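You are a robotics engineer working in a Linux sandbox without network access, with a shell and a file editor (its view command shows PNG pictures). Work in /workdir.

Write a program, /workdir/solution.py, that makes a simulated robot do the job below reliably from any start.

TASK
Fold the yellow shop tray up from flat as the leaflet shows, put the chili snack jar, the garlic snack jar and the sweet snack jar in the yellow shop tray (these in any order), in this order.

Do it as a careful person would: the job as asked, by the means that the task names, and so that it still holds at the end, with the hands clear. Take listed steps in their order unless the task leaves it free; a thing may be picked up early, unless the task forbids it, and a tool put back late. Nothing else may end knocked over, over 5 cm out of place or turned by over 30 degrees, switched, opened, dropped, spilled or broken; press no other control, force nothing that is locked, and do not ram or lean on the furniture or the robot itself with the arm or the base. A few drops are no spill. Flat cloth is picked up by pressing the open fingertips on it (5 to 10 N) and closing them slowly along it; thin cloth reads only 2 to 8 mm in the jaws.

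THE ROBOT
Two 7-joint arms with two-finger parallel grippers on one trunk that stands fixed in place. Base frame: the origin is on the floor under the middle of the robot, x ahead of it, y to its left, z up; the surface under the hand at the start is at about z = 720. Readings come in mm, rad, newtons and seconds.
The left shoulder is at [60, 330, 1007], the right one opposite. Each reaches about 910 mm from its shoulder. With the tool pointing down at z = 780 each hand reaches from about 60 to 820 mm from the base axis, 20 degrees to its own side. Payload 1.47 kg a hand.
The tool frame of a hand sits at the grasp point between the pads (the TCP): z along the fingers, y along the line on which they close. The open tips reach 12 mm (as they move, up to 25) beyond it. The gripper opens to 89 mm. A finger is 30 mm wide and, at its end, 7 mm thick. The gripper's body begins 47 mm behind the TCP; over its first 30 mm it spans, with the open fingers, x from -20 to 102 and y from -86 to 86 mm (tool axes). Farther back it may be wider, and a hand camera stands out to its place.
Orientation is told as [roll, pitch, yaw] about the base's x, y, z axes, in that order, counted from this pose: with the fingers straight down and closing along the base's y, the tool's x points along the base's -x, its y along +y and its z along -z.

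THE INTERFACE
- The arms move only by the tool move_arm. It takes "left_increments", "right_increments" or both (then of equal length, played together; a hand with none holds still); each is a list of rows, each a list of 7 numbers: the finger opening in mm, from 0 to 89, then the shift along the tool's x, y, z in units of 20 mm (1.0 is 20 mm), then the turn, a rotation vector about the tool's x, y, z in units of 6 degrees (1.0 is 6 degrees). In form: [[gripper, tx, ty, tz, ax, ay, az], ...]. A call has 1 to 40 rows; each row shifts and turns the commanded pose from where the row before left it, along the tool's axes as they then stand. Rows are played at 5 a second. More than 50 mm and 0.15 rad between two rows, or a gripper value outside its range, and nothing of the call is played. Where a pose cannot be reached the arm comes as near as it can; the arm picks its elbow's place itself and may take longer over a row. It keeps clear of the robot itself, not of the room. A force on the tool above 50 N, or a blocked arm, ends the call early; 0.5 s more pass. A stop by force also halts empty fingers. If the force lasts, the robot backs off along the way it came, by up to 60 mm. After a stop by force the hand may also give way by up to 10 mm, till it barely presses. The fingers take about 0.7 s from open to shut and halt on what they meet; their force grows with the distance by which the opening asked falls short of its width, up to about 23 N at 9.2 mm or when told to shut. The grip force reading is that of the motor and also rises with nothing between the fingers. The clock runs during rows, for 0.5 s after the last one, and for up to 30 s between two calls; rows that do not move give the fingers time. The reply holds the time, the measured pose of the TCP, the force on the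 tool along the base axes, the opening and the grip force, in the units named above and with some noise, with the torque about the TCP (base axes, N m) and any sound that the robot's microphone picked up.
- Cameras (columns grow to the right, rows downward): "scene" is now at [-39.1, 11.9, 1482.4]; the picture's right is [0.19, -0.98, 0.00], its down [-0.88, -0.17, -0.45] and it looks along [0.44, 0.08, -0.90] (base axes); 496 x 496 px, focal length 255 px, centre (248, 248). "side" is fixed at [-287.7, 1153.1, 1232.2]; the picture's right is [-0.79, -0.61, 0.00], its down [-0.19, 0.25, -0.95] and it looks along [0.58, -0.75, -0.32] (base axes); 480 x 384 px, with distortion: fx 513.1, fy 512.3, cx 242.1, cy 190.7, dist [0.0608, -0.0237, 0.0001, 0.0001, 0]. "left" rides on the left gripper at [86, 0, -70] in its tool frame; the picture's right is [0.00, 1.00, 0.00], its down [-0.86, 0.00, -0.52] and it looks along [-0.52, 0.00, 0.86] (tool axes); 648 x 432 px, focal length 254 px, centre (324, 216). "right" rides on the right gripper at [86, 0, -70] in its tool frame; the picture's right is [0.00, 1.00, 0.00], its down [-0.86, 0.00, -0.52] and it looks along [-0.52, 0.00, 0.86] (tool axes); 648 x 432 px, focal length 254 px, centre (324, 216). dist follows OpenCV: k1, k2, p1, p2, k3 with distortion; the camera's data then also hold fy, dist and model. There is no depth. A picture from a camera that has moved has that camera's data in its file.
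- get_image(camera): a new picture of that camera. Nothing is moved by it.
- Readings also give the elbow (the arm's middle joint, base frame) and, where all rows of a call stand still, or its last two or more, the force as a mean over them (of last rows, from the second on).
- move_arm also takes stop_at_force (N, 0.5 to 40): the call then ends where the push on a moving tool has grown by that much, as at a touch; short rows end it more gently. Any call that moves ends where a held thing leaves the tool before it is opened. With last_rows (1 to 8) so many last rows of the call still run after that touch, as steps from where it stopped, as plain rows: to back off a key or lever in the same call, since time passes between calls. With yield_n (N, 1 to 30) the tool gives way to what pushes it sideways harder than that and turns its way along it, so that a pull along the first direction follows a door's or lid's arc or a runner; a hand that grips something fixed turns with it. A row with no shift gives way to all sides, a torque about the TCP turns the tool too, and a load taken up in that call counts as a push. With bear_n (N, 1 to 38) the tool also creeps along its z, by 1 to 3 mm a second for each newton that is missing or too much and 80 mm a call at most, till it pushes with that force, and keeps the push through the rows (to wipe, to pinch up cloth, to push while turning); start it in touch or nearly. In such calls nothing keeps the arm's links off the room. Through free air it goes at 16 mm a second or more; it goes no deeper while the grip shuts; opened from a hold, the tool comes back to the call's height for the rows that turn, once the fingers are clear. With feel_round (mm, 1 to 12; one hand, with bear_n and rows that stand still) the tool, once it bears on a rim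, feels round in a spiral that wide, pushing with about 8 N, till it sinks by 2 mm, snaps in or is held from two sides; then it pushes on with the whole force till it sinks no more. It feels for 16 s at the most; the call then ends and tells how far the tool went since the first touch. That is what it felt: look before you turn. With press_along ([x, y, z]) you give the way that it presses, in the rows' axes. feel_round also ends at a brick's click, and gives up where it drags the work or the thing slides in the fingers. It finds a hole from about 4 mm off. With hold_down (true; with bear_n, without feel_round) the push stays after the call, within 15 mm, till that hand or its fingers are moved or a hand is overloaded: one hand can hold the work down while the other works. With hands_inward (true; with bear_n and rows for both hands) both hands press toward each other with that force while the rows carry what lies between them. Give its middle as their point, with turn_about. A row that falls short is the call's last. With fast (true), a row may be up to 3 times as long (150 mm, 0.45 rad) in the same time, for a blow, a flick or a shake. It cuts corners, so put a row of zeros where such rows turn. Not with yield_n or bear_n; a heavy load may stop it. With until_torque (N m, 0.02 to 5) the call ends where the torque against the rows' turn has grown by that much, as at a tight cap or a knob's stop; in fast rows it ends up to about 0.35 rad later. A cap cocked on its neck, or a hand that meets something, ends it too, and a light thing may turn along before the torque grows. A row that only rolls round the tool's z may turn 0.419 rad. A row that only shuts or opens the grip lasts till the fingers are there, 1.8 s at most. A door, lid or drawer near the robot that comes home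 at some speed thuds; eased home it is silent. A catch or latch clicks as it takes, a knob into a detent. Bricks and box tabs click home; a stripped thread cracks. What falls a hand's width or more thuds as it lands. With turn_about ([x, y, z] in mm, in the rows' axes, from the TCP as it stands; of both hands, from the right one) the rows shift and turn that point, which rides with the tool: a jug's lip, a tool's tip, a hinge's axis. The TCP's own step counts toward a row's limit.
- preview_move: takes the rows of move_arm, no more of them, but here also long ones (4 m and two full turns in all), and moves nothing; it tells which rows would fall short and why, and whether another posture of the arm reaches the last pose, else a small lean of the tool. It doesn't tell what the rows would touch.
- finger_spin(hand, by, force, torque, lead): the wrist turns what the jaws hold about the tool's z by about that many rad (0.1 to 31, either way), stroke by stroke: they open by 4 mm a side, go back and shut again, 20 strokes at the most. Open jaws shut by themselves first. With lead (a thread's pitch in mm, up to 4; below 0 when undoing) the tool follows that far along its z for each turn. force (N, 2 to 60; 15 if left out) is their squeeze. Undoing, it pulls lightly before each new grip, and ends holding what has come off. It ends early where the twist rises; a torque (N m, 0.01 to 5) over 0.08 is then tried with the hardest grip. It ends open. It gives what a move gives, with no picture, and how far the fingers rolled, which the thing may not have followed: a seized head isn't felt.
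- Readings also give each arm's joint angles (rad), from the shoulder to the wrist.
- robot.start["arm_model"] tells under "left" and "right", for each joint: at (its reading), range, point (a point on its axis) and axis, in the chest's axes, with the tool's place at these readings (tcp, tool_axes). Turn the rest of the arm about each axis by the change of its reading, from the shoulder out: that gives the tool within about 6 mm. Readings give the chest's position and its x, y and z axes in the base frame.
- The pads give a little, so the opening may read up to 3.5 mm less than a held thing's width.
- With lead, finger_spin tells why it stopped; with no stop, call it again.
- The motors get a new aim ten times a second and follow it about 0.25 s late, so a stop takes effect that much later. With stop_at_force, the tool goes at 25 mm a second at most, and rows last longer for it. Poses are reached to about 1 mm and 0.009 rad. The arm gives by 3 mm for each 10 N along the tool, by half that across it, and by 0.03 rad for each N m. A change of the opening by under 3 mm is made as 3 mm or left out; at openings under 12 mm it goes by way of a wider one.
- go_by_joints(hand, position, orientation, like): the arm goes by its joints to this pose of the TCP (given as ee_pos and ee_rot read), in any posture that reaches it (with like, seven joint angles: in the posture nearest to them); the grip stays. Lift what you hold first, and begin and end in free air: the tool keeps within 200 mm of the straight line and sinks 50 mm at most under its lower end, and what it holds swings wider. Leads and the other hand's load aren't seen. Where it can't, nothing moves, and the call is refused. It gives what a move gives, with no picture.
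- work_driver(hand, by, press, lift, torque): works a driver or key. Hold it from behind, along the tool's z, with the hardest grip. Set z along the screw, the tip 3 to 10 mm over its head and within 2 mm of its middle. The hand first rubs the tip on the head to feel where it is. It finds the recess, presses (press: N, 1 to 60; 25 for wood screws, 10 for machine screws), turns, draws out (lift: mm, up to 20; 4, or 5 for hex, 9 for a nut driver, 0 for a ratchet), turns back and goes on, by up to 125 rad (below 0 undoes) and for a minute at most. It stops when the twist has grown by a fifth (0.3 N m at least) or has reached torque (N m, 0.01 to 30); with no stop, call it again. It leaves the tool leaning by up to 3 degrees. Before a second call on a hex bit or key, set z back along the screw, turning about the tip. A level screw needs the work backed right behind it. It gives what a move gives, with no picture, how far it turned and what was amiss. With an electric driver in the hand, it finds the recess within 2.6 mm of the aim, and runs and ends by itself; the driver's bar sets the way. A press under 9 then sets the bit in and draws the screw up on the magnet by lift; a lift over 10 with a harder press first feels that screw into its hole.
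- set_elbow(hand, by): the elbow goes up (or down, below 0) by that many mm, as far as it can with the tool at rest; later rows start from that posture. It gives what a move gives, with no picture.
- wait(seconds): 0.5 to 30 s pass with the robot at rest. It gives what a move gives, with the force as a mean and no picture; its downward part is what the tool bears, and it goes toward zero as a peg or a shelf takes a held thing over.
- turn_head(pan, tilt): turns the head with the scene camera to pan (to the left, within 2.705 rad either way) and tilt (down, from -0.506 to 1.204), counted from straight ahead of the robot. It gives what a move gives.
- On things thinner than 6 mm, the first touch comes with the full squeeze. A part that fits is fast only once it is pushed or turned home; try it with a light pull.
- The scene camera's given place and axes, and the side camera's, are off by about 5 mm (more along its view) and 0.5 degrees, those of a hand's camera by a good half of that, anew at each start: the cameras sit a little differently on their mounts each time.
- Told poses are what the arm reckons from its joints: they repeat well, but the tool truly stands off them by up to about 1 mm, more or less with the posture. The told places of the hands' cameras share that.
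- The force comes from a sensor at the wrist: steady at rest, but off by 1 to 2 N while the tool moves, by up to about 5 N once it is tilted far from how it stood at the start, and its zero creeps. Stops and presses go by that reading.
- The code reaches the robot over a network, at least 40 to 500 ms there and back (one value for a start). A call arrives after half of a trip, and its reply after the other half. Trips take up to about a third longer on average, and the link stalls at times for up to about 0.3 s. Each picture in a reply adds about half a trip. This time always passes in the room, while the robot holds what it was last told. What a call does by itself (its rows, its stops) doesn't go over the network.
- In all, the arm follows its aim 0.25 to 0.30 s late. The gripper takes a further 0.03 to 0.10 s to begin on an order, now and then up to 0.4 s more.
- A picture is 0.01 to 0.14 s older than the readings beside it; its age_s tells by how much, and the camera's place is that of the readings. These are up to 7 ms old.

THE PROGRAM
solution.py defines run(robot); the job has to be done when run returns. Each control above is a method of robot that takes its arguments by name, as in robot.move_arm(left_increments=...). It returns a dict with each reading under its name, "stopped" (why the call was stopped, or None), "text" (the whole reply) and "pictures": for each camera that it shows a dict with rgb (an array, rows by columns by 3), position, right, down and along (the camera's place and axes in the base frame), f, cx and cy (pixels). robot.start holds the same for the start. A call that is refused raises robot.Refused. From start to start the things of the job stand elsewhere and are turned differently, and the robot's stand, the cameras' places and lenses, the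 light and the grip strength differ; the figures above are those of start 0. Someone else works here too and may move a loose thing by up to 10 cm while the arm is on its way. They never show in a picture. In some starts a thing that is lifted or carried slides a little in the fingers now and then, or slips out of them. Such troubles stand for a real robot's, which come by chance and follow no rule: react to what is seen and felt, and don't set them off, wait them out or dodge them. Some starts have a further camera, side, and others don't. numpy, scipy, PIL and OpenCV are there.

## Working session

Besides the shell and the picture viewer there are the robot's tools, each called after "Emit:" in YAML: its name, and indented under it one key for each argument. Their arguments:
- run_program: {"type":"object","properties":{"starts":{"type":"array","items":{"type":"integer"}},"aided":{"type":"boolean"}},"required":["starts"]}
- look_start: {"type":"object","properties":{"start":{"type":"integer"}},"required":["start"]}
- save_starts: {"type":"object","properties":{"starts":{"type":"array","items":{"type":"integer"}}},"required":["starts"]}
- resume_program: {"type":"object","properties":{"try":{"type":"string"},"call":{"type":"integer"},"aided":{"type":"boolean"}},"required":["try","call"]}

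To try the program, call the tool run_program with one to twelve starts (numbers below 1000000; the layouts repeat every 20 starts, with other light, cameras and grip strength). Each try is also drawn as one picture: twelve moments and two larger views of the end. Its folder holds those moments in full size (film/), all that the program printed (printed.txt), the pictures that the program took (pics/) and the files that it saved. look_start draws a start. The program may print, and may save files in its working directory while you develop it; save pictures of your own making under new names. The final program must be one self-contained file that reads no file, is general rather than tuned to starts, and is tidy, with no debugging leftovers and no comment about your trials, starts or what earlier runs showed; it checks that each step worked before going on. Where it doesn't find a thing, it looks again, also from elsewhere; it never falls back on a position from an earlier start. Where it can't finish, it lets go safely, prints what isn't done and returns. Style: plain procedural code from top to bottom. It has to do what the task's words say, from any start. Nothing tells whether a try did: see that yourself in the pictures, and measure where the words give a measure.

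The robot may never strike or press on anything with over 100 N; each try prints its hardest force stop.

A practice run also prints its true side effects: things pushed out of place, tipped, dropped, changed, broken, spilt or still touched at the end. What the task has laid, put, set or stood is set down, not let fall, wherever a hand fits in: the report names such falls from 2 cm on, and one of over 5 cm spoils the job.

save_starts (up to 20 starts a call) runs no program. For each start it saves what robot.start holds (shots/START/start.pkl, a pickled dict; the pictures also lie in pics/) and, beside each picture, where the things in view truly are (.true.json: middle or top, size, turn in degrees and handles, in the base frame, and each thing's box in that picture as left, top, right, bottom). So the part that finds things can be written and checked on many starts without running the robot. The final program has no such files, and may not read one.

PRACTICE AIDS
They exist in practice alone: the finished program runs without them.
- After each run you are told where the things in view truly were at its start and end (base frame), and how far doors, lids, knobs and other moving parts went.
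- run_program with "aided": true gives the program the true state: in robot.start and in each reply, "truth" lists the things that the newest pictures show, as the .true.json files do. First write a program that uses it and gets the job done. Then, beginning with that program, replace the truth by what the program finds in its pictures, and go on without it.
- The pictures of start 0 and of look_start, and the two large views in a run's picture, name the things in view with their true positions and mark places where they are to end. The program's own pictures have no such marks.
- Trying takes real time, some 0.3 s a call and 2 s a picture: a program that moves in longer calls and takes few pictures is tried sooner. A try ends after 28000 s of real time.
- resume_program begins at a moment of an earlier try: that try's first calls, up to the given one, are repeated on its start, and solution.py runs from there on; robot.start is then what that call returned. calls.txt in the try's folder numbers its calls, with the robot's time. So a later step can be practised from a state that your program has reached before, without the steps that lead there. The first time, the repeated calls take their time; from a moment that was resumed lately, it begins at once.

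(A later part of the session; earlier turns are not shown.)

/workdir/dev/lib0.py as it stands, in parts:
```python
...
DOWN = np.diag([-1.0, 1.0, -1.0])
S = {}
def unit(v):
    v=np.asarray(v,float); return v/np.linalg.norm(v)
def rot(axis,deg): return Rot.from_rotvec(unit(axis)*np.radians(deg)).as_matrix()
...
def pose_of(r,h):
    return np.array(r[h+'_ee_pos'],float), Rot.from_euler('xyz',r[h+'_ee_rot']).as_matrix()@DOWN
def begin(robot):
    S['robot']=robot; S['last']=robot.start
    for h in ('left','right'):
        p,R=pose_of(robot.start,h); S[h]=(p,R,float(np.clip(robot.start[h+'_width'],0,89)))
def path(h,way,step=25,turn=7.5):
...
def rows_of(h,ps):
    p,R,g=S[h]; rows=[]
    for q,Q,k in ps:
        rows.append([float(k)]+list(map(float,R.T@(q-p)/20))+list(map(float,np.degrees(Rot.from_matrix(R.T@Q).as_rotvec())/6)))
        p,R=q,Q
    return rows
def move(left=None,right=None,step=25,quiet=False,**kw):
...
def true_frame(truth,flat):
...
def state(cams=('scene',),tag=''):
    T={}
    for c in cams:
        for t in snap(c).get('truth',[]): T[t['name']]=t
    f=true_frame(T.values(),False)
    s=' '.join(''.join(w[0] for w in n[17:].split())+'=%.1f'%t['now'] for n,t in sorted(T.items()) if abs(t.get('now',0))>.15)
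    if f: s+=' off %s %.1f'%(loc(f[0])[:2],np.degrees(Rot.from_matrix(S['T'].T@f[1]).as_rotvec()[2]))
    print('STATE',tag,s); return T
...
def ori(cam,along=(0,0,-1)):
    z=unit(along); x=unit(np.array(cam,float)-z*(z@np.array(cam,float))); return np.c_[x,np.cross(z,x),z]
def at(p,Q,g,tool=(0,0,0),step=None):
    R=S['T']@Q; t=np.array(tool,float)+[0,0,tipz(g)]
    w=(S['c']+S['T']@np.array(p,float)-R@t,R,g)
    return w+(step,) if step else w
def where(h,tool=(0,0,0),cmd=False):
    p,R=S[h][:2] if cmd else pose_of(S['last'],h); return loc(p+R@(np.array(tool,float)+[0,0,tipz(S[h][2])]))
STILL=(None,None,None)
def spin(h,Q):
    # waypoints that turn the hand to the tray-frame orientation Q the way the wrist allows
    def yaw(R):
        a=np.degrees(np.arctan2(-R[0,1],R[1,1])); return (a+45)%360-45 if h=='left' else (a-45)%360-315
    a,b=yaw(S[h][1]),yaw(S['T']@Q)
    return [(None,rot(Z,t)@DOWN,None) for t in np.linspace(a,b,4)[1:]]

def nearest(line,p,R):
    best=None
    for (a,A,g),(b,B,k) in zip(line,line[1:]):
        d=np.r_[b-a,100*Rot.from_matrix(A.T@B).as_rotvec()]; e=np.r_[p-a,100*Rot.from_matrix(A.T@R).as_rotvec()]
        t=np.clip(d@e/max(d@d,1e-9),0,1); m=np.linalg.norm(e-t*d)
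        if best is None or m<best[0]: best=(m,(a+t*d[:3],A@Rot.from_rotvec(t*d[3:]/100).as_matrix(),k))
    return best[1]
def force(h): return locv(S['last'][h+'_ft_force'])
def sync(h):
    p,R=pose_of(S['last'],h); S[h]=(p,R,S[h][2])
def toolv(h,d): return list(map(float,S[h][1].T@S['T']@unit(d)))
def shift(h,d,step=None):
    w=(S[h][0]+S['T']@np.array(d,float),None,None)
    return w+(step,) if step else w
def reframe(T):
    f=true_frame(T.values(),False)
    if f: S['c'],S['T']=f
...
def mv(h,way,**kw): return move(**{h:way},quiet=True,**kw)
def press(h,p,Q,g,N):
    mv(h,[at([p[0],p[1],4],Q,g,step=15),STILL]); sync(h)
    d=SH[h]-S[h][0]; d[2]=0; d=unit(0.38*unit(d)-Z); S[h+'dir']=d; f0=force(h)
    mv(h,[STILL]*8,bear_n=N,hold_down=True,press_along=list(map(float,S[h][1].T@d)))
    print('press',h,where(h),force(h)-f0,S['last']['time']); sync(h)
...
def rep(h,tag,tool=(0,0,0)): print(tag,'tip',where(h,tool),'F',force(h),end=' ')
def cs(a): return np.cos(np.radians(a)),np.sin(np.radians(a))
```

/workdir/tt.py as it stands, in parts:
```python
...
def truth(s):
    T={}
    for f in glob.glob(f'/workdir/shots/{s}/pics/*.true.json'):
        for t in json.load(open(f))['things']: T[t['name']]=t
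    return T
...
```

View /workdir/runs/016_start1/film.png

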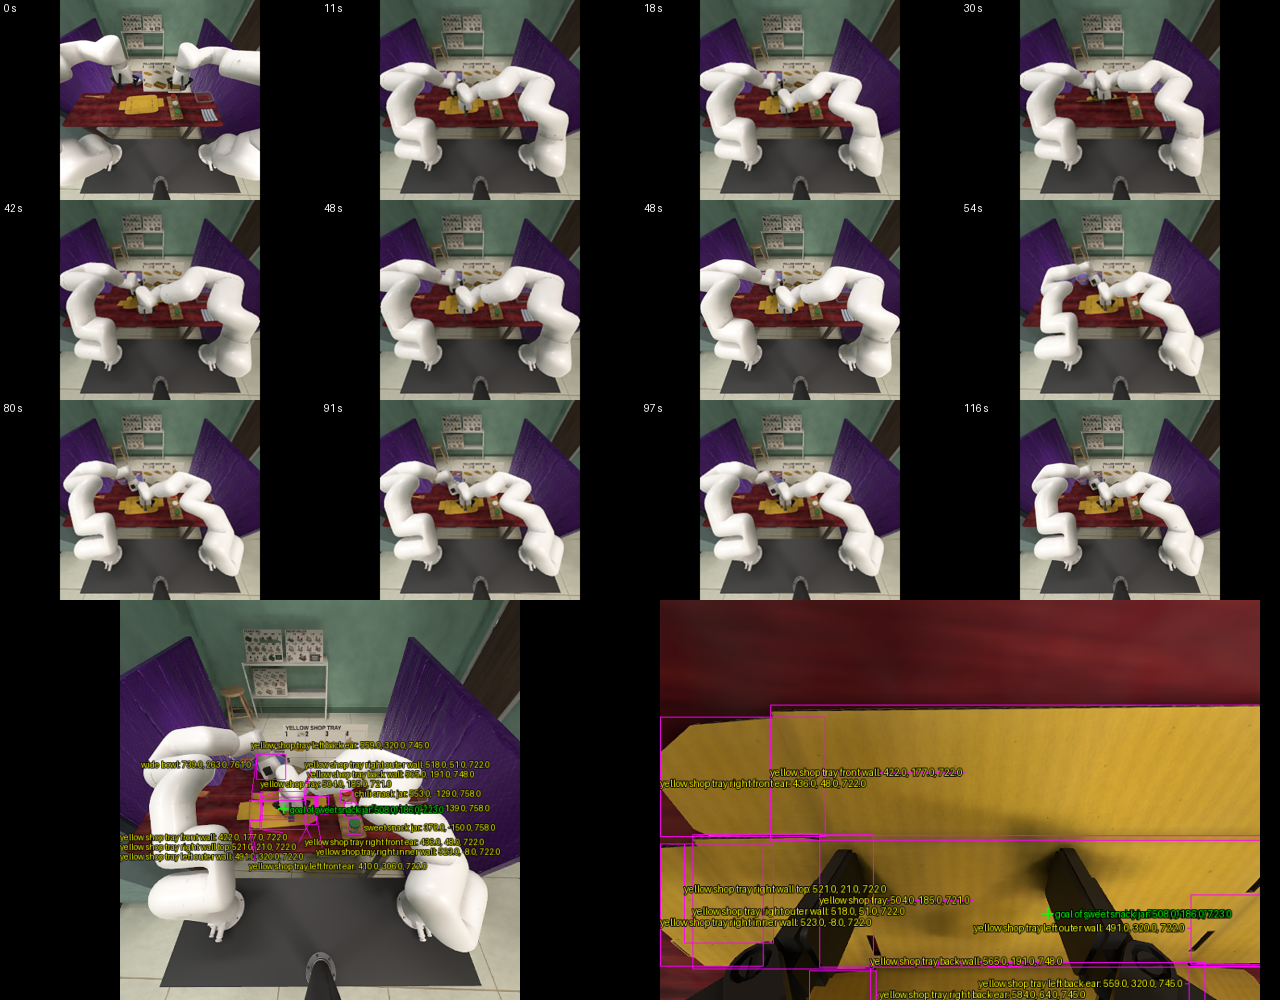

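```bash
cd /workdir && cat > lay.py <<'E'
from tt import truth
import numpy as np, cv2
M=np.full((4*330,5*380,3),255,np.uint8)
for s in range(20):
    T=truth(s); t=T['yellow shop tray']
    ox,oy=s%5*380+190,s//5*330+330
    def px(p): return (int(ox-(p[1]-50)*.3),int(oy-p[0]*.3))
    def box(c,sz,yaw,col):
        a=np.radians(yaw); R=np.array([[np.cos(a),-np.sin(a)],[np.sin(a),np.cos(a)]])
        P=[px(np.array(c[:2])+R@(np.array(k)*sz[:2]/2)) for k in ((1,1),(1,-1),(-1,-1),(-1,1))]
        cv2.polylines(M,[np.array(P)],True,col,1)
    box(t['centre'],np.array([440,113]),t['yaw'],(0,160,200)); box(t['centre'],np.array([309,219]),t['yaw'],(0,160,200))
    a=np.radians(t['yaw']); R=np.array([[np.cos(a),-np.sin(a)],[np.sin(a),np.cos(a)]])
    out=[]
    for n,u in T.items():
        if 'yellow' in n or 'size' not in u or 'centre' not in u: continue
        if max(u['size'])>1500: continue
        box(u['centre'],np.array(u['size']),u.get('yaw',0),(200,0,0) if u['centre'][2]+u['size'][2]/2>760 else (0,150,0))
        l=(np.array(u['centre'][:2])-t['centre'][:2])@R
        if abs(l[0])<420 and abs(l[1])<380 and 'snack' not in n: out.append((n,l.round().tolist(),u['size']))
    print(s,out)
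    for y in (330,-330): cv2.circle(M,px((60,y)),4,(0,0,255),-1)
    cv2.putText(M,str(s),(ox-180,oy-300),0,.7,(0,0,0),2)
cv2.imwrite('v/lay.png',M)
E
python3 lay.py
```

```text
0 [('jar board', [279.0, 156.0], [110.0, 270.0, 12.0]), ('wide bowl', [-253.0, 259.0], [158.0, 158.0, 82.0])]
1 [('jar board', [316.0, -70.0], [110.0, 270.0, 12.0])]
2 [('jar board', [322.0, -51.0], [110.0, 270.0, 12.0])]
3 [('jar board', [369.0, 55.0], [110.0, 270.0, 12.0]), ('wide bowl', [-145.0, 292.0], [158.0, 158.0, 82.0])]
4 [('jar board', [311.0, -101.0], [110.0, 270.0, 12.0])]
5 [('jar board', [349.0, 38.0], [110.0, 270.0, 12.0])]
6 [('jar board', [281.0, -186.0], [110.0, 270.0, 12.0]), ('shop tray leaflet', [297.0, 141.0], [420.0, 193.0, 265.0])]
7 [('jar board', [304.0, -0.0], [110.0, 270.0, 12.0])]
8 [('jar board', [314.0, -119.0], [110.0, 270.0, 12.0])]
9 [('jar board', [235.0, 168.0], [110.0, 270.0, 12.0])]
10 []
11 [('jar board', [297.0, -95.0], [110.0, 270.0, 12.0]), ('shop tray leaflet', [288.0, 218.0], [420.0, 193.0, 265.0])]
12 [('jar board', [267.0, 146.0], [110.0, 270.0, 12.0]), ('shop tray leaflet', [51.0, 376.0], [420.0, 193.0, 265.0])]
13 [('jar board', [285.0, 134.0], [110.0, 270.0, 12.0])]
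14 [('jar board', [331.0, 4.0], [110.0, 270.0, 12.0]), ('shop tray leaflet', [225.0, 297.0], [420.0, 193.0, 265.0])]
15 [('jar board', [303.0, 124.0], [110.0, 270.0, 12.0])]
16 [('jar board', [287.0, 182.0], [110.0, 270.0, 12.0])]
17 [('jar board', [322.0, -62.0], [110.0, 270.0, 12.0])]
18 [('jar board', [301.0, 137.0], [110.0, 270.0, 12.0]), ('wide bowl', [-250.0, 217.0], [158.0, 158.0, 82.0])]
19 [('jar board', [298.0, -113.0], [110.0, 270.0, 12.0])]
```

View /workdir/v/lay.png

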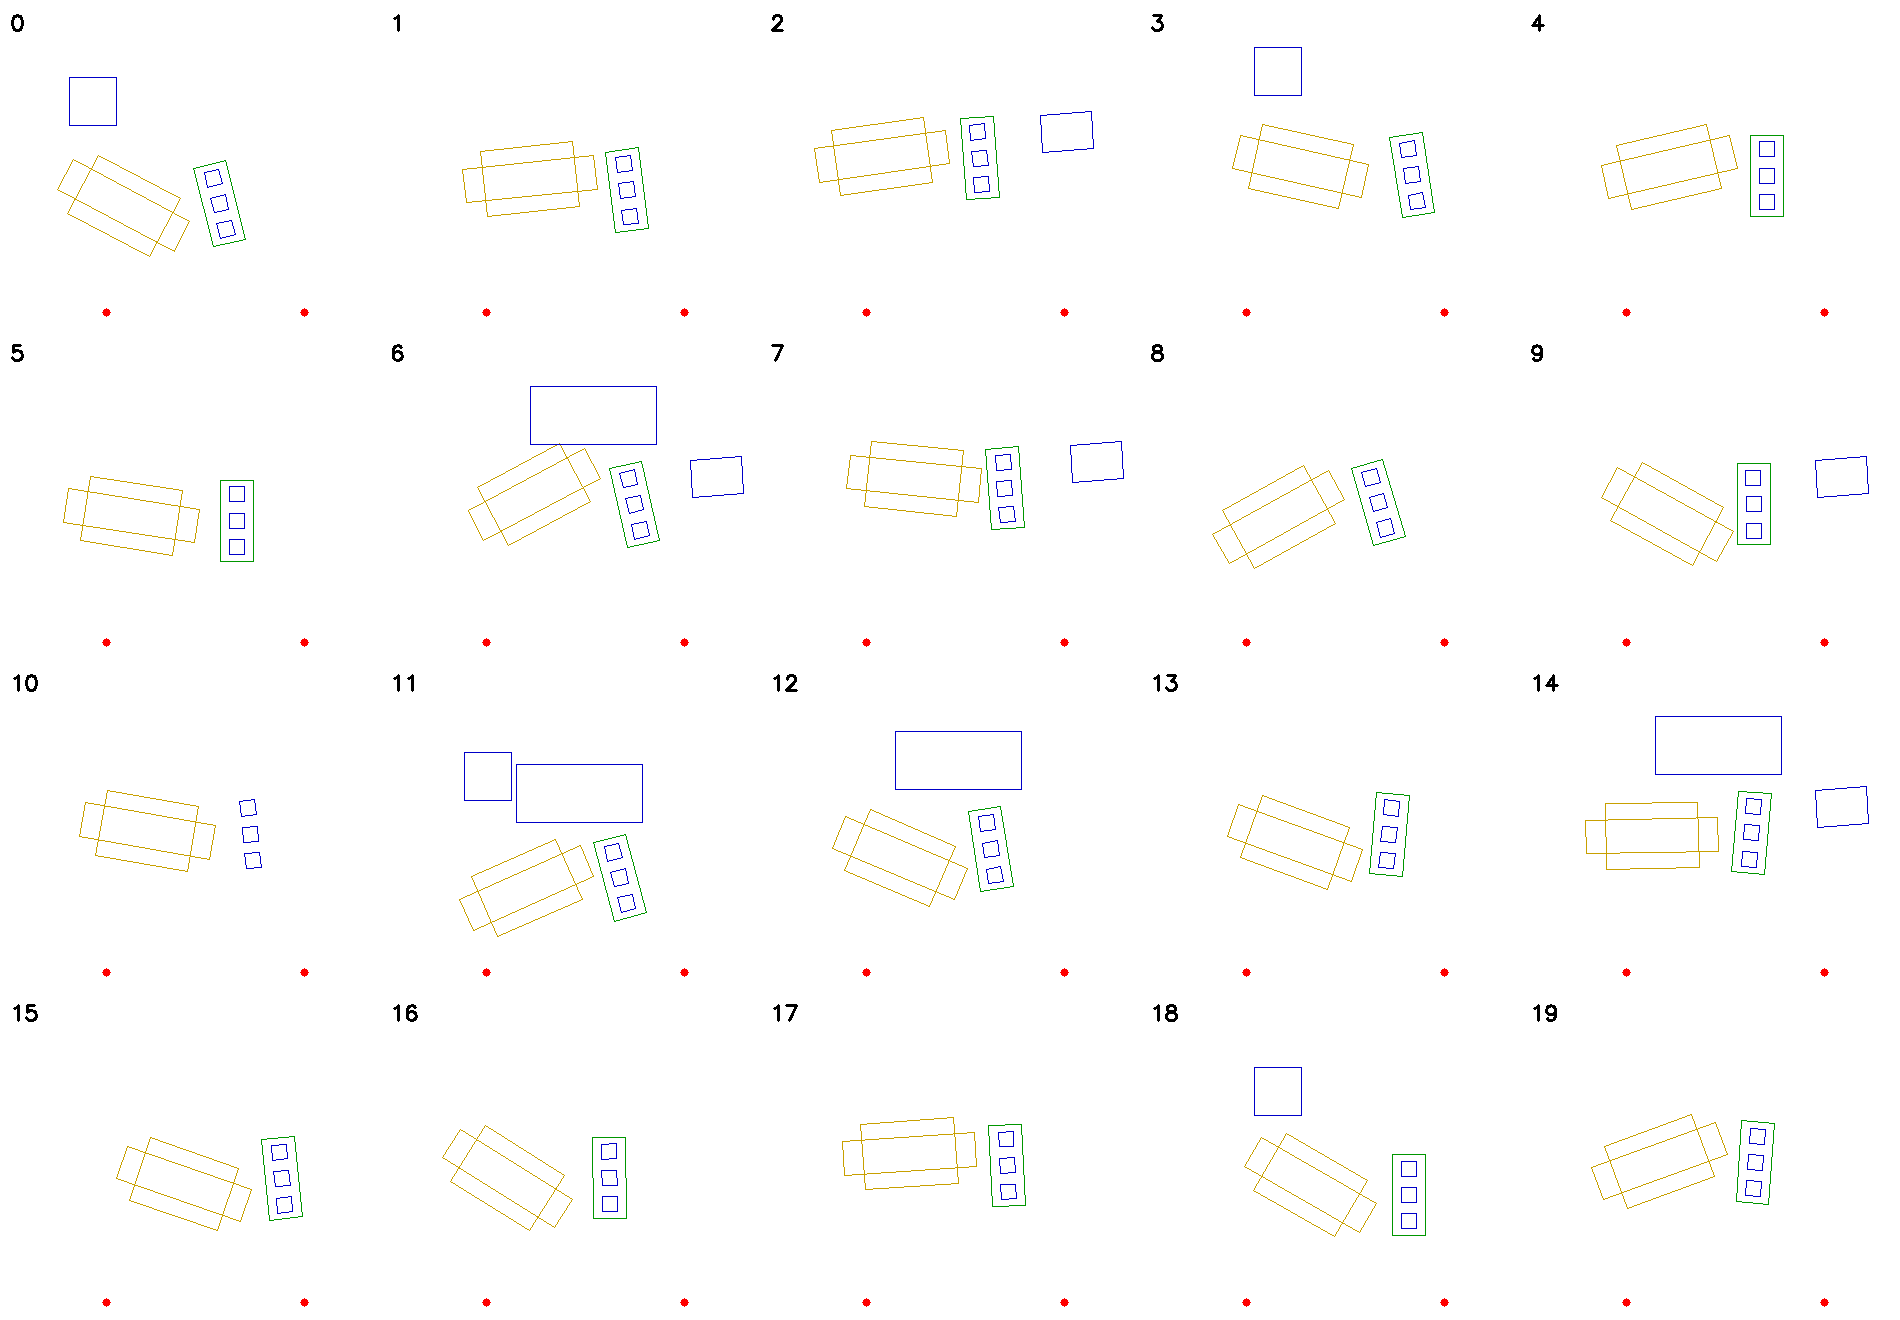

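```bash
cd /workdir && cat > lay2.py <<'E'
import pickle, numpy as np, cv2
from tt import truth
def proj(c,P):
    d=P-np.array(c['position']); z=d@c['along']; return (c['cx']+c['f']*(d@c['right'])/z).astype(np.float32),(c['cy']+c['f']*(d@c['down'])/z).astype(np.float32)
ims=[];acc=0;wt=0
for s in range(20):
    d=pickle.load(open(f'shots/{s}/start.pkl','rb')); c=d['pictures']['scene']
    x,y=np.meshgrid(np.arange(950,50,-3.),np.arange(750,-450,-3.),indexing='ij')
    im=cv2.remap(np.array(c['rgb'],np.uint8)[...,::-1].copy(),*proj(c,np.stack([x,y,0*x+720],-1)),cv2.INTER_CUBIC)
    for k in range(100,1000,100): cv2.line(im,(0,(950-k)//3),(8,(950-k)//3),(0,255,255))
    cv2.circle(im,(250,(950-400)//3),2,(0,255,255),-1)
    cv2.putText(im,str(s),(10,20),0,.7,(0,255,255),2); ims.append(im)
cv2.imwrite('v/lay2.png',np.vstack([np.hstack(ims[i:i+5]) for i in range(0,20,5)]))
ims=[]
for s in range(20):
    d=pickle.load(open(f'shots/{s}/start.pkl','rb')); t=truth(s)['yellow shop tray']; c=d['pictures']['left']
    a=np.radians(t['yaw']); R=np.array([[np.cos(a),-np.sin(a),0],[np.sin(a),np.cos(a),0],[0,0,1]])
    l=(np.array(c['position'])-t['centre'])@R; print(s,l.round())
    v,u=np.meshgrid(np.arange(120,-120,-1/3),np.arange(-235,235,1/3),indexing='ij')
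    im=cv2.remap(np.array(c['rgb'],np.uint8)[...,::-1].copy(),*proj(c,np.stack([u,v,0*u+1.5],-1)@R.T+t['centre']),cv2.INTER_CUBIC)
    for k in range(-230,231,10): cv2.line(im,(3*(k+235),0),(3*(k+235),16 if k%50==0 else 8),(255,255,0))
    for k in range(-110,111,10): cv2.line(im,(0,3*(120-k)),(16 if k%50==0 else 8,3*(120-k)),(255,255,0))
    ims.append((np.linalg.norm(l),im))
ims.sort(key=lambda a:a[0]); cv2.imwrite('v/flat.png',np.vstack([i[1] for i in ims[:2]]))
E
python3 lay2.py
```

```text
0 [-105.   19.  359.]
1 [ -49. -174.  407.]
2 [  17. -265.  410.]
3 [-95. -75. 314.]
4 [ -65. -158.  383.]
5 [  44. -109.  396.]
6 [-130. -179.  396.]
7 [  30. -257.  364.]
8 [-96. -70. 339.]
9 [  51. -165.  383.]
10 [ -14. -139.  309.]
11 [-23.  75. 358.]
12 [ -32. -115.  380.]
13 [  -9. -105.  302.]
14 [  13. -196.  395.]
15 [ 14. -84. 356.]
16 [ 31. -96. 321.]
17 [-42. -71. 310.]
18 [-60.  -5. 308.]
19 [ -86. -124.  323.]
```

View /workdir/v/lay2.png

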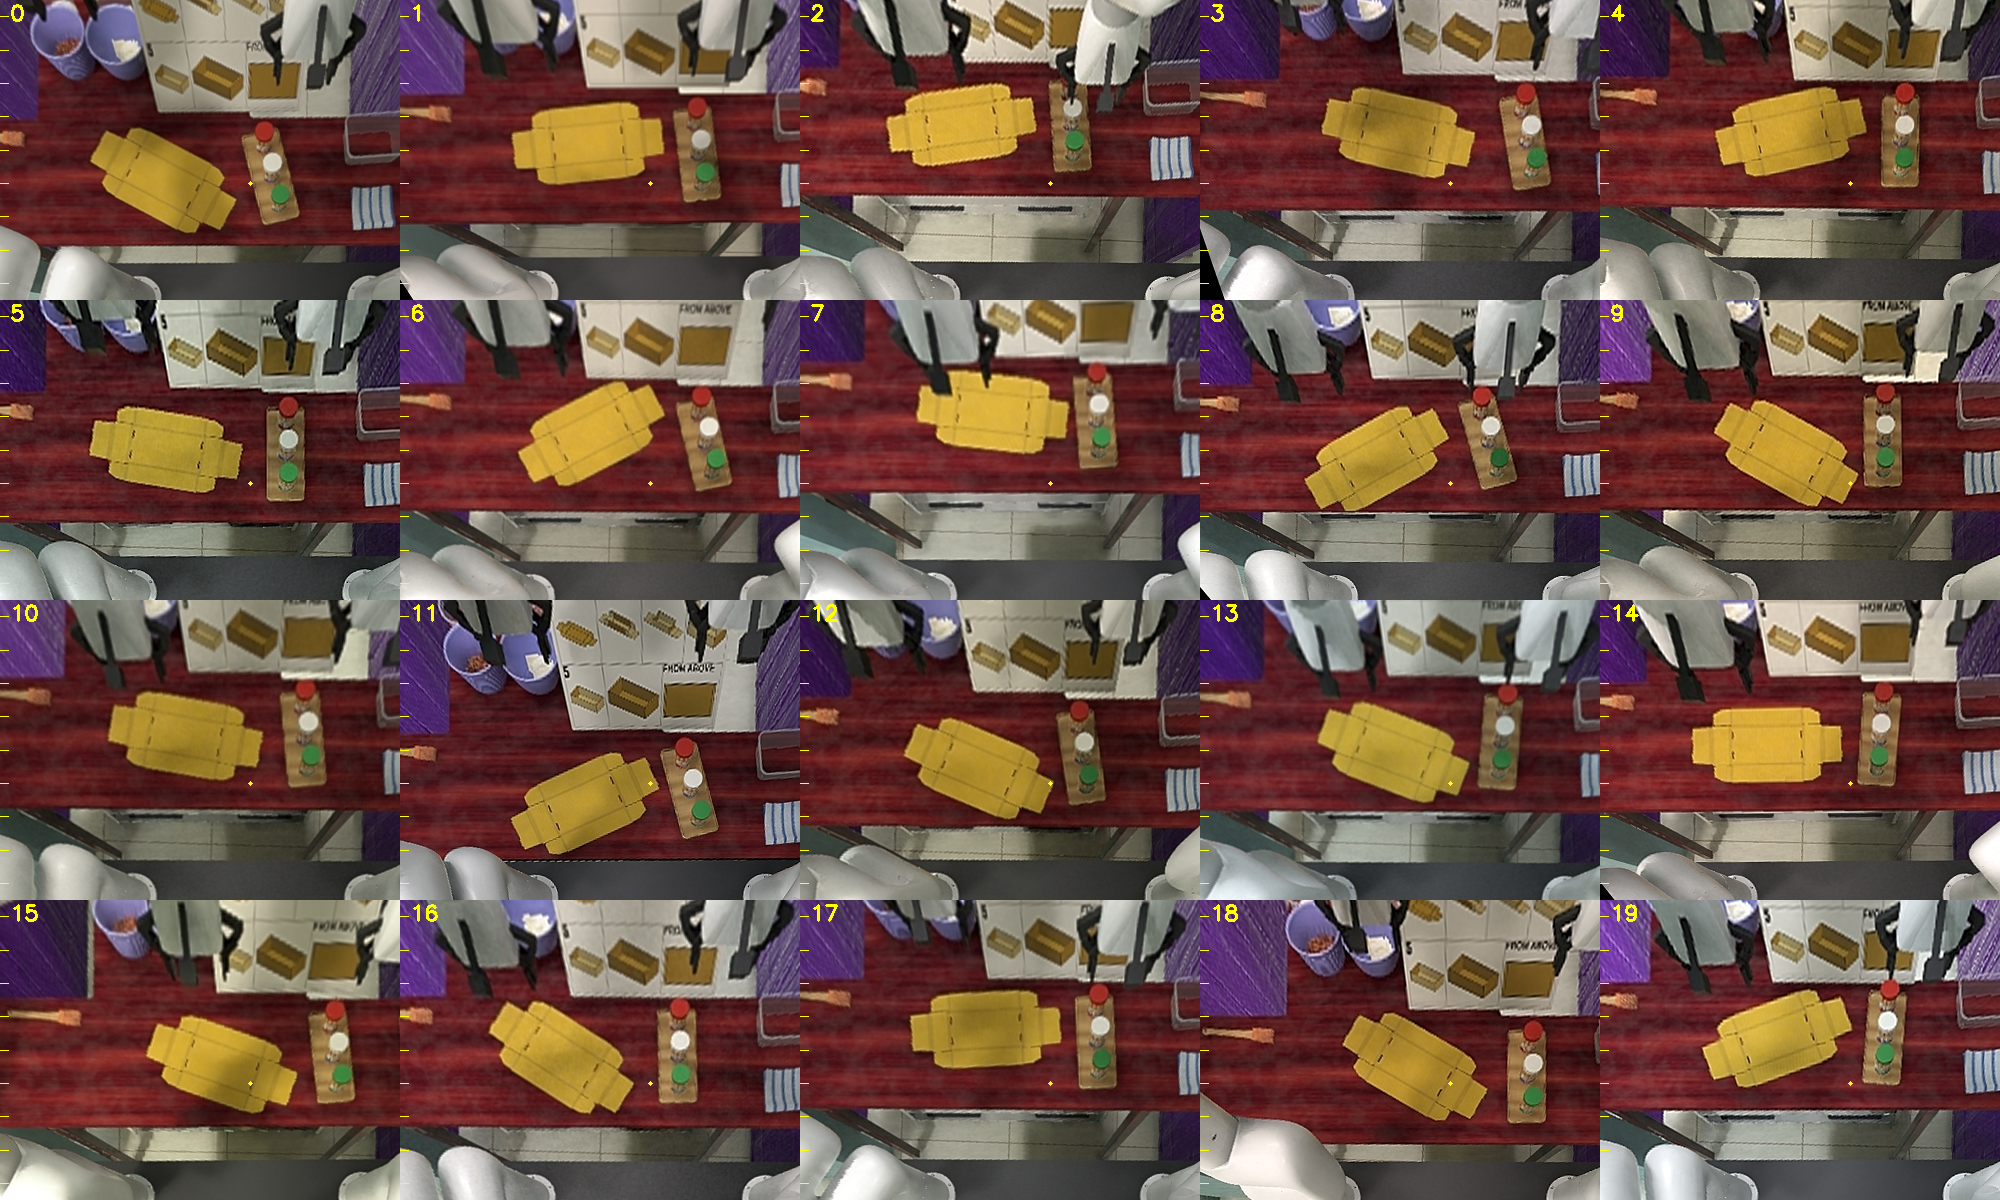

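View /workdir/v/flat.png

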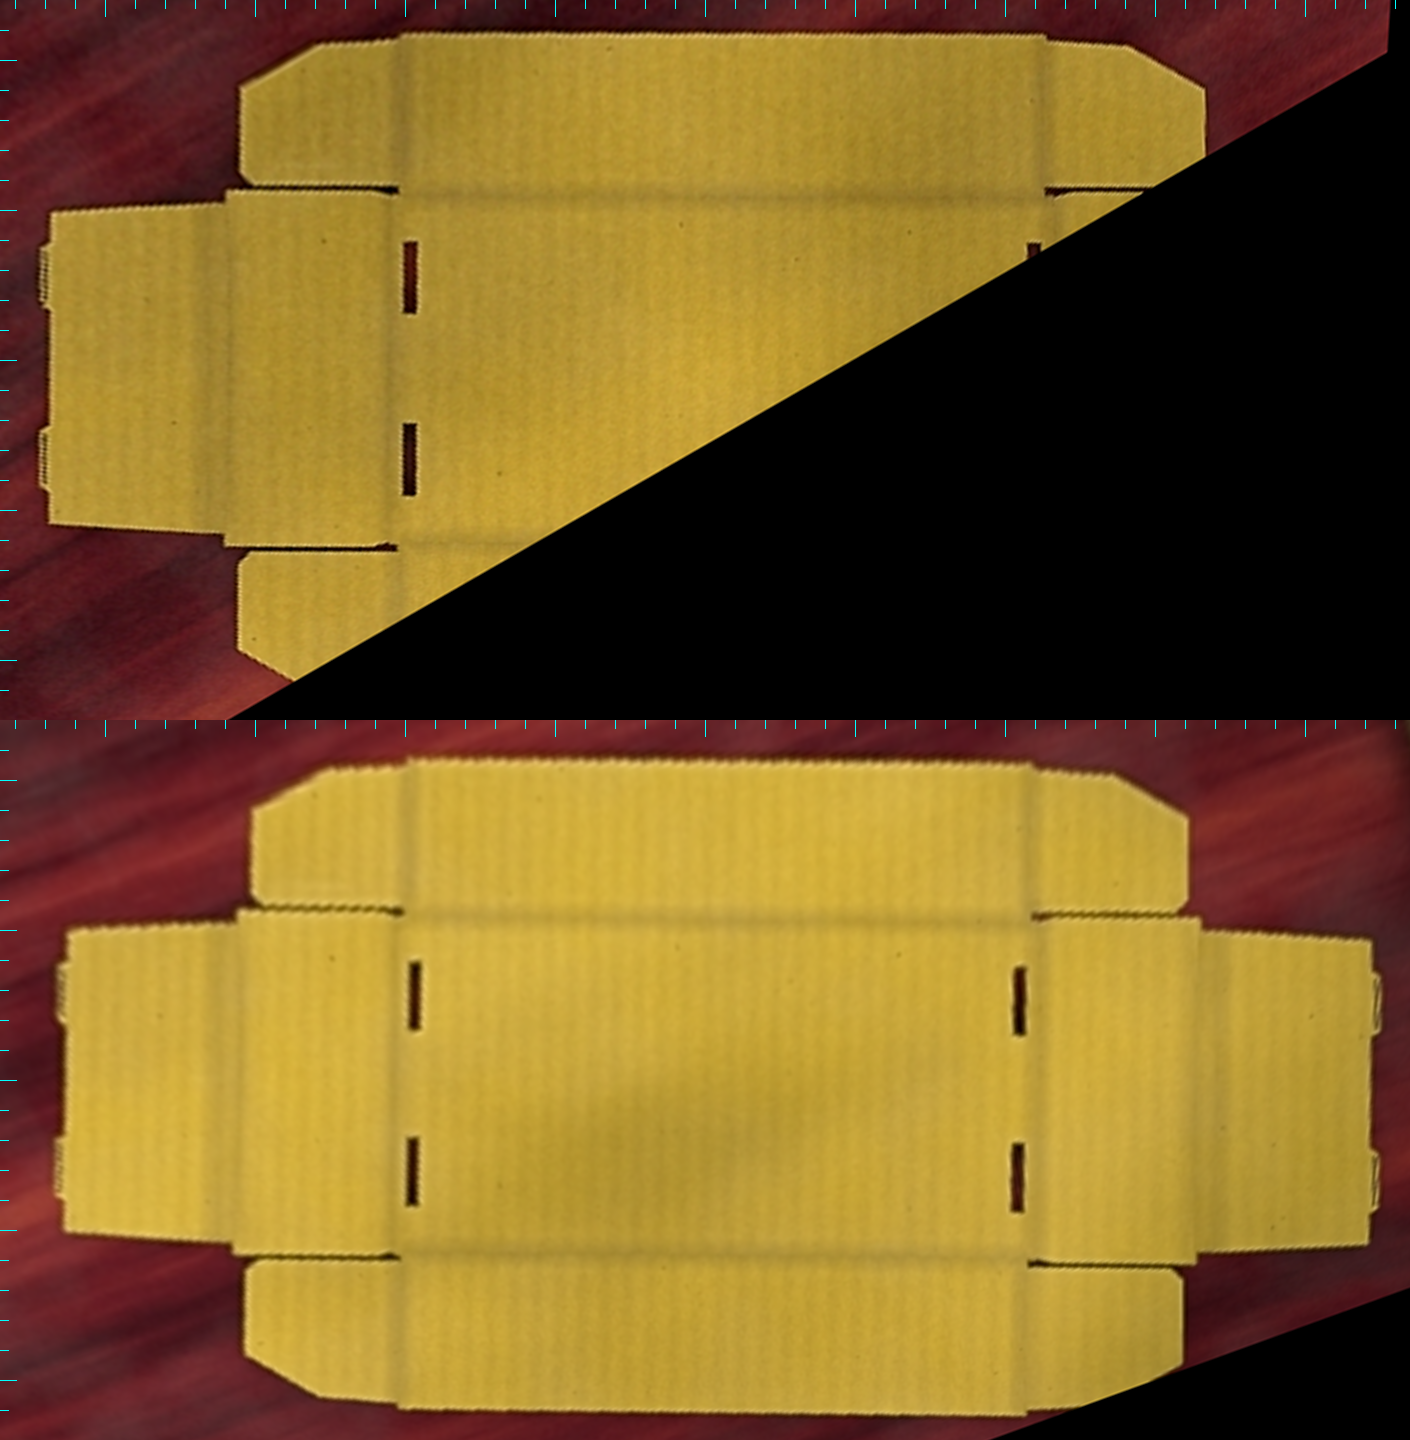

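```bash
cd /workdir && python3 tt.py | grep pivot; cat >> dev/lib0.py <<'E'
def release(h,up=30):
    p=S[h][0]
    mv(h,[(p-2*S[h+'dir'],None,None)]+[STILL]); print('release',where(h),force(h))
    for i in range(5):
        f=force(h)
        if f[2]<2: break
        mv(h,[shift(h,[.45*f[0],.45*f[1],.75*f[2]+1],5),STILL]); print('release',where(h),force(h))
    sync(h); mv(h,[shift(h,[0,0,up],15)]); sync(h)
def drag(x,y):
    h='left'; Q=ori(-Y)
    mv(h,[at([0,0,60],Q,89)]); mv(h,[at([0,0,4],Q,89,step=15),STILL]); sync(h)
    mv(h,[STILL]*3,bear_n=10); print(where(h),force(h))
    p=S[h][0]
    mv(h,[([p[0],max(y,p[1]),p[2]],None,None,12),([x,y,p[2]],DOWN,None,12),STILL],bear_n=10); print(where(h),force(h))
    sync(h); mv(h,[shift(h,[0,0,40],10)]); sync(h)
    S['c']=np.array([x,y,720.]); S['T']=rot(Z,-90)
    reframe(state(('left',)))
E
cat > dev/e16.py <<'E'
def run(robot):
    begin(robot)
    S['c'],S['T']=true_frame(robot.start['truth'],True)
    drag(405,210)
    h='right'; u=10; g=40; Q=rot(X,-2)@ori(-Y); tool=(-15,0,0)
    move(left=spin('left',ori(Y))+[at([-25,45,30],ori(Y),89)],right=[at([u,-120,150],Q,g,tool),at([u,-118,30],Q,g,tool)],quiet=True)
    press('left',(-25,45),ori(Y),89,32); reframe(state(('left',)))
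    mv(h,[at([u,-116,5],Q,g,tool,10),STILL]); sync(h)
    mv(h,[shift(h,[0,0,-9],1)],stop_at_force=1.5); rep(h,'table',tool); print(where(h,tool,True))
    for N in (10,14):
        mv(h,[STILL]*6,bear_n=N,press_along=toolv(h,Y)); rep(h,'in',tool); print(S['last']['time'])
        for k in range(5):
            mv(h,[shift(h,[0,0,6],2)],bear_n=N,press_along=toolv(h,Y)); rep(h,'up',tool); print(S['last']['time'],end=' '); T=state(('right',))
            a=T['yellow shop tray front wall']['now']
            if k and a<4: break
        if a>15: break
        sync(h); reframe(T); mv(h,[at([u,-118,20],Q,g,tool),at([u,-116,5],Q,g,tool,10),STILL]); sync(h)
        mv(h,[shift(h,[0,0,-9],1)],stop_at_force=1.5); rep(h,'table',tool); print(where(h,tool,True))
E
cat dev/lib0.py dev/e16.py > solution.py
```

```text
back wall pivot 15 [ 0.2 56.6  0. ] 0.4
front wall pivot 18 [ -0.2 -56.5   0. ] 0.5
left back ear pivot 15 [-104.7   83.8    0. ] 0.8
left front ear pivot 19 [-105.   -83.6    0. ] 0.6
left inner wall pivot 13 [-1.679e+02  1.000e-01  0.000e+00] 1.2
left outer wall pivot 20 [-108.2    0.3    0. ] 0.8
left wall top pivot 15 [-161.2    0.4    0. ] 0.9
right back ear pivot 13 [105.   83.5   0. ] 0.7
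right front ear pivot 14 [104.8 -84.1   0. ] 0.6
right inner wall pivot 11 [168.1  -0.2   0. ] 0.9
right outer wall pivot 16 [108.3  -0.3   0. ] 0.7
right wall top pivot 9 [161.2  -0.2   0. ] 0.9
```

Emit:
run_program:
  starts: [1]
  aided: true

```text
start 1: the program ran to its end; ended at 49 s after 36 calls; force stops 0; side effects: shop tray is still touched; shop tray back is still touched; picture: runs/017_start1/film.png
truly, at the start (base frame, mm): yellow shop tray middle [503.0, 183.0, 721.0], turned -84.0 degrees; chili snack jar middle [553.0, -129.0, 758.0], turned -83.0 degrees; yellow shop tray inside top [507.0, 183.0, 723.0], turned -84.0 degrees; garlic snack jar middle [466.0, -139.0, 758.0], turned -83.0 degrees; sweet snack jar middle [378.0, -150.0, 758.0], turned -83.0 degrees; jar board middle [466.0, -139.0, 726.0], turned -83.0 degrees; yellow shop tray right inner wall middle [522.0, -11.0, 721.0], turned to -0.0 degrees (shut 90.0, open 0.0); yellow shop tray right wall top middle [519.0, 19.0, 721.0], turned to -0.0 degrees (shut 90.0, open 0.0); yellow shop tray front wall middle [421.0, 175.0, 721.0], turned to -0.0 degrees (shut 90.0, open 0.0); yellow shop tray right front ear middle [435.0, 46.0, 721.0], turned to 0.0 degrees (shut 90.0, open 0.0); yellow shop tray left front ear middle [409.0, 304.0, 721.0], turned to -0.0 degrees (shut 90.0, open 0.0); yellow shop tray right outer wall middle [516.0, 48.0, 721.0], turned to 0.0 degrees (shut 90.0, open 0.0); yellow shop tray left outer wall middle [490.0, 317.0, 721.0], turned to 0.0 degrees (shut 90.0, open 0.0); yellow shop tray left wall top middle [487.0, 347.0, 721.0], turned to -0.0 degrees (shut 90.0, open 0.0); yellow shop tray back wall middle [586.0, 191.0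, 721.0], turned to -0.0 degrees (shut 90.0, open 0.0); yellow shop tray left inner wall middle [485.0, 376.0, 721.0], turned to -0.0 degrees (shut 90.0, open 0.0)
truly, at the end (base frame, mm): yellow shop tray middle [420.0, 204.0, 721.0], turned -89.0 degrees; chili snack jar middle [553.0, -129.0, 758.0], turned -83.0 degrees; yellow shop tray inside top [424.0, 204.0, 723.0], turned -89.0 degrees; garlic snack jar middle [466.0, -139.0, 758.0], turned -83.0 degrees; sweet snack jar middle [378.0, -150.0, 758.0], turned -83.0 degrees; yellow shop tray back wall middle [503.0, 206.0, 722.0], turned to 0.0 degrees (shut 90.0, open 0.0); yellow shop tray front wall middle [337.0, 202.0, 725.0], turned to 6.5 degrees (shut 90.0, open 0.0); yellow shop tray left back ear middle [499.0, 335.0, 722.0], turned to 0.0 degrees (shut 90.0, open 0.0); yellow shop tray left outer wall middle [417.0, 339.0, 722.0], turned to 0.0 degrees (shut 90.0, open 0.0); yellow shop tray right front ear middle [342.0, 72.0, 724.0], turned to 0.0 degrees (shut 90.0, open 0.0); yellow shop tray left wall top middle [416.0, 369.0, 722.0], turned to -0.0 degrees (shut 90.0, open 0.0); yellow shop tray left front ear middle [335.0, 331.0, 724.0], turned to 0.0 degrees (shut 90.0, open 0.0); yellow shop tray right back ear middle [505.0, 76.0, 722.0], turned to 0.0 degrees (shut 90.0, open 0.0); yellow shop tray right outer wall middle [424.0, 69.0, 722.0], turned to 0.0 degrees (shut 90.0, open 0.0); yellow shop tray left inner wall middle [415.0, 398.0, 722.0], turned to -0.0 degrees (shut 90.0, open 0.0); yellow shop tray right wall top middle [424.0, 39.0, 722.0], turned to -0.0 degrees (shut 90.0, open 0.0)
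truly, parts that move: yellow shop tray right inner wall turns from 90 (shut) to 0 (open) degrees: -0 at the start, -0 to -0 on the way, -0 at the end; yellow shop tray right wall top turns from 90 (shut) to 0 (open) degrees: -0 at the start, -0 to -0 on the way, -0 at the end; yellow shop tray front wall turns from 90 (shut) to 0 (open) degrees: -0 at the start, -0 to 21.9 on the way, 6.5 at the end; yellow shop tray right front ear turns from 90 (shut) to 0 (open) degrees: 0 at the start, 0 to 0 on the way, 0 at the end; yellow shop tray left front ear turns from 90 (shut) to 0 (open) degrees: -0 at the start, -0 to -0 on the way, 0 at the end; yellow shop tray right outer wall turns from 90 (shut) to 0 (open) degrees: 0 at the start, 0 to 0 on the way, 0 at the end; yellow shop tray left outer wall turns from 90 (shut) to 0 (open) degrees: 0 at the start, 0 to 0 on the way, 0 at the end; yellow shop tray left wall top turns from 90 (shut) to 0 (open) degrees: -0 at the start, -0 to -0 on the way, -0 at the end
[1.  0.6 2.8] [-0.6 -3.2 10.9]
[-35.6 -89.8   0.2] [-0.5  3.8  9.5]
  NOTE ['stopped in row 3 (left hand): the held thing left the tool; the commanded pose is now the measured one']
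STATE   off [ 6.  13.2] 1.1
press left [-25.   45.4   2.5] [-0.4 -2.4 33.6] 22.6
STATE   off [0. 0.] 0.0
  NOTE ["stopped in row 7 (right hand): the force on the tool changed by as much as was asked; the commanded pose now lies on the row's line, as far along as the tool got"]
table tip [  10.3 -116.6    0.3] F [ 0.3  0.2 -0.1] [  10.2 -115.9    0.3]
in tip [   9.2 -109.4    0.3] F [  3.3 -10.    3.6] 28.0
up tip [   9.5 -108.9    3.1] F [ 0.6 -8.4 -1.3] 29.2 STATE  fw=3.1 off [0.  0.2] -0.2
up tip [   9.9 -108.     8.8] F [ 0.5 -8.5 -2.6] 30.6 STATE  fw=9.1 off [0.  0.6] 0.0
up tip [  10.1 -107.2   13.2] F [ 1.2 -8.5 -3.5] 31.9 STATE  bw=0.2 fw=13.2 off [0.  0.6] 0.0
up tip [  9.8 -94.5  24.5] F [ 0.4 -0.1 -0.1] 33.3 STATE   off [0.  0.8] 0.0
  NOTE ["stopped in row 6 (right hand): the force on the tool changed by as much as was asked; the commanded pose now lies on the row's line, as far along as the tool got"]
table tip [  10.  -116.1    0.5] F [0.  0.  0.1] [   9.5 -116.     0.5]
in tip [   9.4 -109.3    0.3] F [  5.4 -14.3   5. ] 38.5
up tip [   9.6 -109.     2.5] F [  2.4 -12.6  -0.8] 39.7 STATE  fw=2.3 off [0.  0.4] 0.2
up tip [  10.  -107.7    7.8] F [  2.4 -13.   -1.4] 41.0 STATE  fw=7.8 off [0.  0.8] 0.4
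up tip [   9.8 -106.6   13.1] F [  1.1 -11.5  -3.2] 42.6 STATE  fw=14.4 off [0.2 1.2] 0.5
up tip [   9.9 -104.3   20.5] F [  1.3 -11.5  -1.6] 44.0 STATE  fw=21.9 off [0.2 1.2] 0.5
up tip [  8.9 -93.1  29.5] F [-0.4 -0.3 -0.5] 45.3 STATE  fw=6.5 off [0.2 1.4] 0.3
  NOTE ["stopped in row 7 (right hand): the force on the tool changed by as much as was asked; the commanded pose now lies on the row's line, as far along as the tool got"]
table tip [  11.2 -114.2    0.4] F [ 0.1 -0.   0.2] [  10.6 -113.5    0.4]
```

```bash
cd /workdir && cat >> dev/lib0.py <<'E'
import re
def move(left=None,right=None,step=25,quiet=True,**kw):
    P={h:path(h,w,step) for h,w in (('left',left),('right',right)) if w}
    n=max(map(len,P.values()))
    for h in P: P[h]+= [P[h][-1]]*(n-len(P[h]))
    while True:
        r=S['robot'].move_arm(**{h+'_increments':rows_of(h,P[h][:40]) for h in P},**kw)
        S['last']=r
        ex=[l[:150] for l in r['text'].split('\n') if not l.startswith(('left_','right_','time','chest','head','left joints','right joints')) and 'as much as was asked' not in l]
        if ex: print('  NOTE',ex)
        done=40
        if r['stopped'] and 'left the tool' in r['stopped']: done=min(int(re.search(r'row (\d+)',r['stopped']).group(1))-1,len(P[h])-1)
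        for h in P:
            line=[S[h]]+P[h][:40]; S[h]=line[-1]; P[h]=P[h][done:]
            p,R=pose_of(r,h)
            if r['stopped']:
                S[h]=nearest(line,p,R) if 'line' in r['stopped'] else (p,R,S[h][2])
                if P[h]: P[h]=[(p+(P[h][0][0]-p)/2,R@Rot.from_rotvec(Rot.from_matrix(R.T@P[h][0][1]).as_rotvec()/2).as_matrix(),P[h][0][2])]+P[h]
            elif 'bear_n' in kw:
                q,Q,g=S[h]; d=line[0][1]@unit(kw.get('press_along',Z)); S[h]=(q+d*((p-q)@d),Q,g)
        if not P[h] or r['stopped'] and 'left the tool' not in r['stopped']: return r
def other(h): return 'left' if h=='right' else 'right'
def side(h):
    if (S['T'][1,0]<0)!=(h=='right'): S['T']=S['T']@rot(Z,180)
def reframe(T):
    f=true_frame(T.values(),False); h='right' if S['T'][1,0]<0 else 'left'
    if f: S['c'],S['T']=f; side(h)
def go(h,w):
    sp=spin(h,S['T'].T@w[1]); p=S[h][0]
    return [(p+(w[0]-p)*(i+1)/3,s[1],w[2]) for i,s in enumerate(sp[:2])]+[w]
def wall(h,N=12,wait=30,top=133):
    side(h); o=other(h)
    u=5; g=56; Q=rot(X,-2)@ori(-Y); one=(-15,-30,0); two=(-15,30,0)
    move(**{o:go(o,at([-40,36,90],ori(Y),89)),h:go(h,at([u,-122,90],Q,g,two))})
    press(o,(-40,36),ori(Y),89,32); reframe(state((o,)))
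    Qa=rot(Z,4)@Q
    mv(h,[at([u+60,-116,5],Qa,g,one,20),STILL]); sync(h)
    mv(h,[shift(h,[0,0,-9],1)],stop_at_force=1.5); rep(h,'table',one); print(where(h,two))
    mv(h,[STILL]*5,bear_n=N,press_along=toolv(h,Y)); rep(h,'in',one); print(S['last']['time'])
    e=where(h,one,True); Qr=rot(Y,-10)@Q; a=e+[0,.5,10.4]; b=a+Qr@np.array([0,60,0])
    mv(h,[at(a,rot(Z,4)@Qr,g,one,1.5),at(a,Qr,g,one,1),at(b,rot(Z,-4)@Qr,g,two,1)],bear_n=N,press_along=toolv(h,Y)); rep(h,'two',two); state((h,))
    b=where(h,two,True); Q=rot(Z,-8)@Q
    mv(h,[at(b+[0,2,10],rot(Z,-6)@rot(Y,5)@Qr,g,two,3),at(b+[0,9,22],Q,g,two,4)],bear_n=N,press_along=toolv(h,Y)); rep(h,'up',two); state((h,)); sync(h)
    def edge(a,r=53): c,s=cs(a); return [u,-56.5-r*c-1.5*s,1.5+r*s-1.5*c]
    def wp(a):
        if a<=80: return at(edge(a),Q,g,(-15,30,-10),6)
        return at(edge(a,43),rot(X,min(22,(a-80)*.7))@Q,g,two,6)
    mv(h,[wp(a) for a in np.linspace(45,top,10)]+[STILL]*2); rep(h,top,two); state((h,))
    for k in range(3): S['last']=S['robot'].wait(seconds=wait/3); print(force(h))
    mv(h,[wp(a) for a in np.linspace(top,55,7)]+[STILL]*2); state((h,))
    mv(h,[shift(h,[0,-5,60])]); release(o,90); reframe(state((o,h)))
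E
cat > dev/e17.py <<'E'
def run(robot):
    begin(robot)
    S['c'],S['T']=true_frame(robot.start['truth'],True)
    drag(395,210)
    wall('right',wait=30)
    wall('left',wait=90)
    robot.wait(seconds=20); state(('left','right'))
E
cat dev/lib0.py dev/e17.py > solution.py
```

```text
(no output)
```

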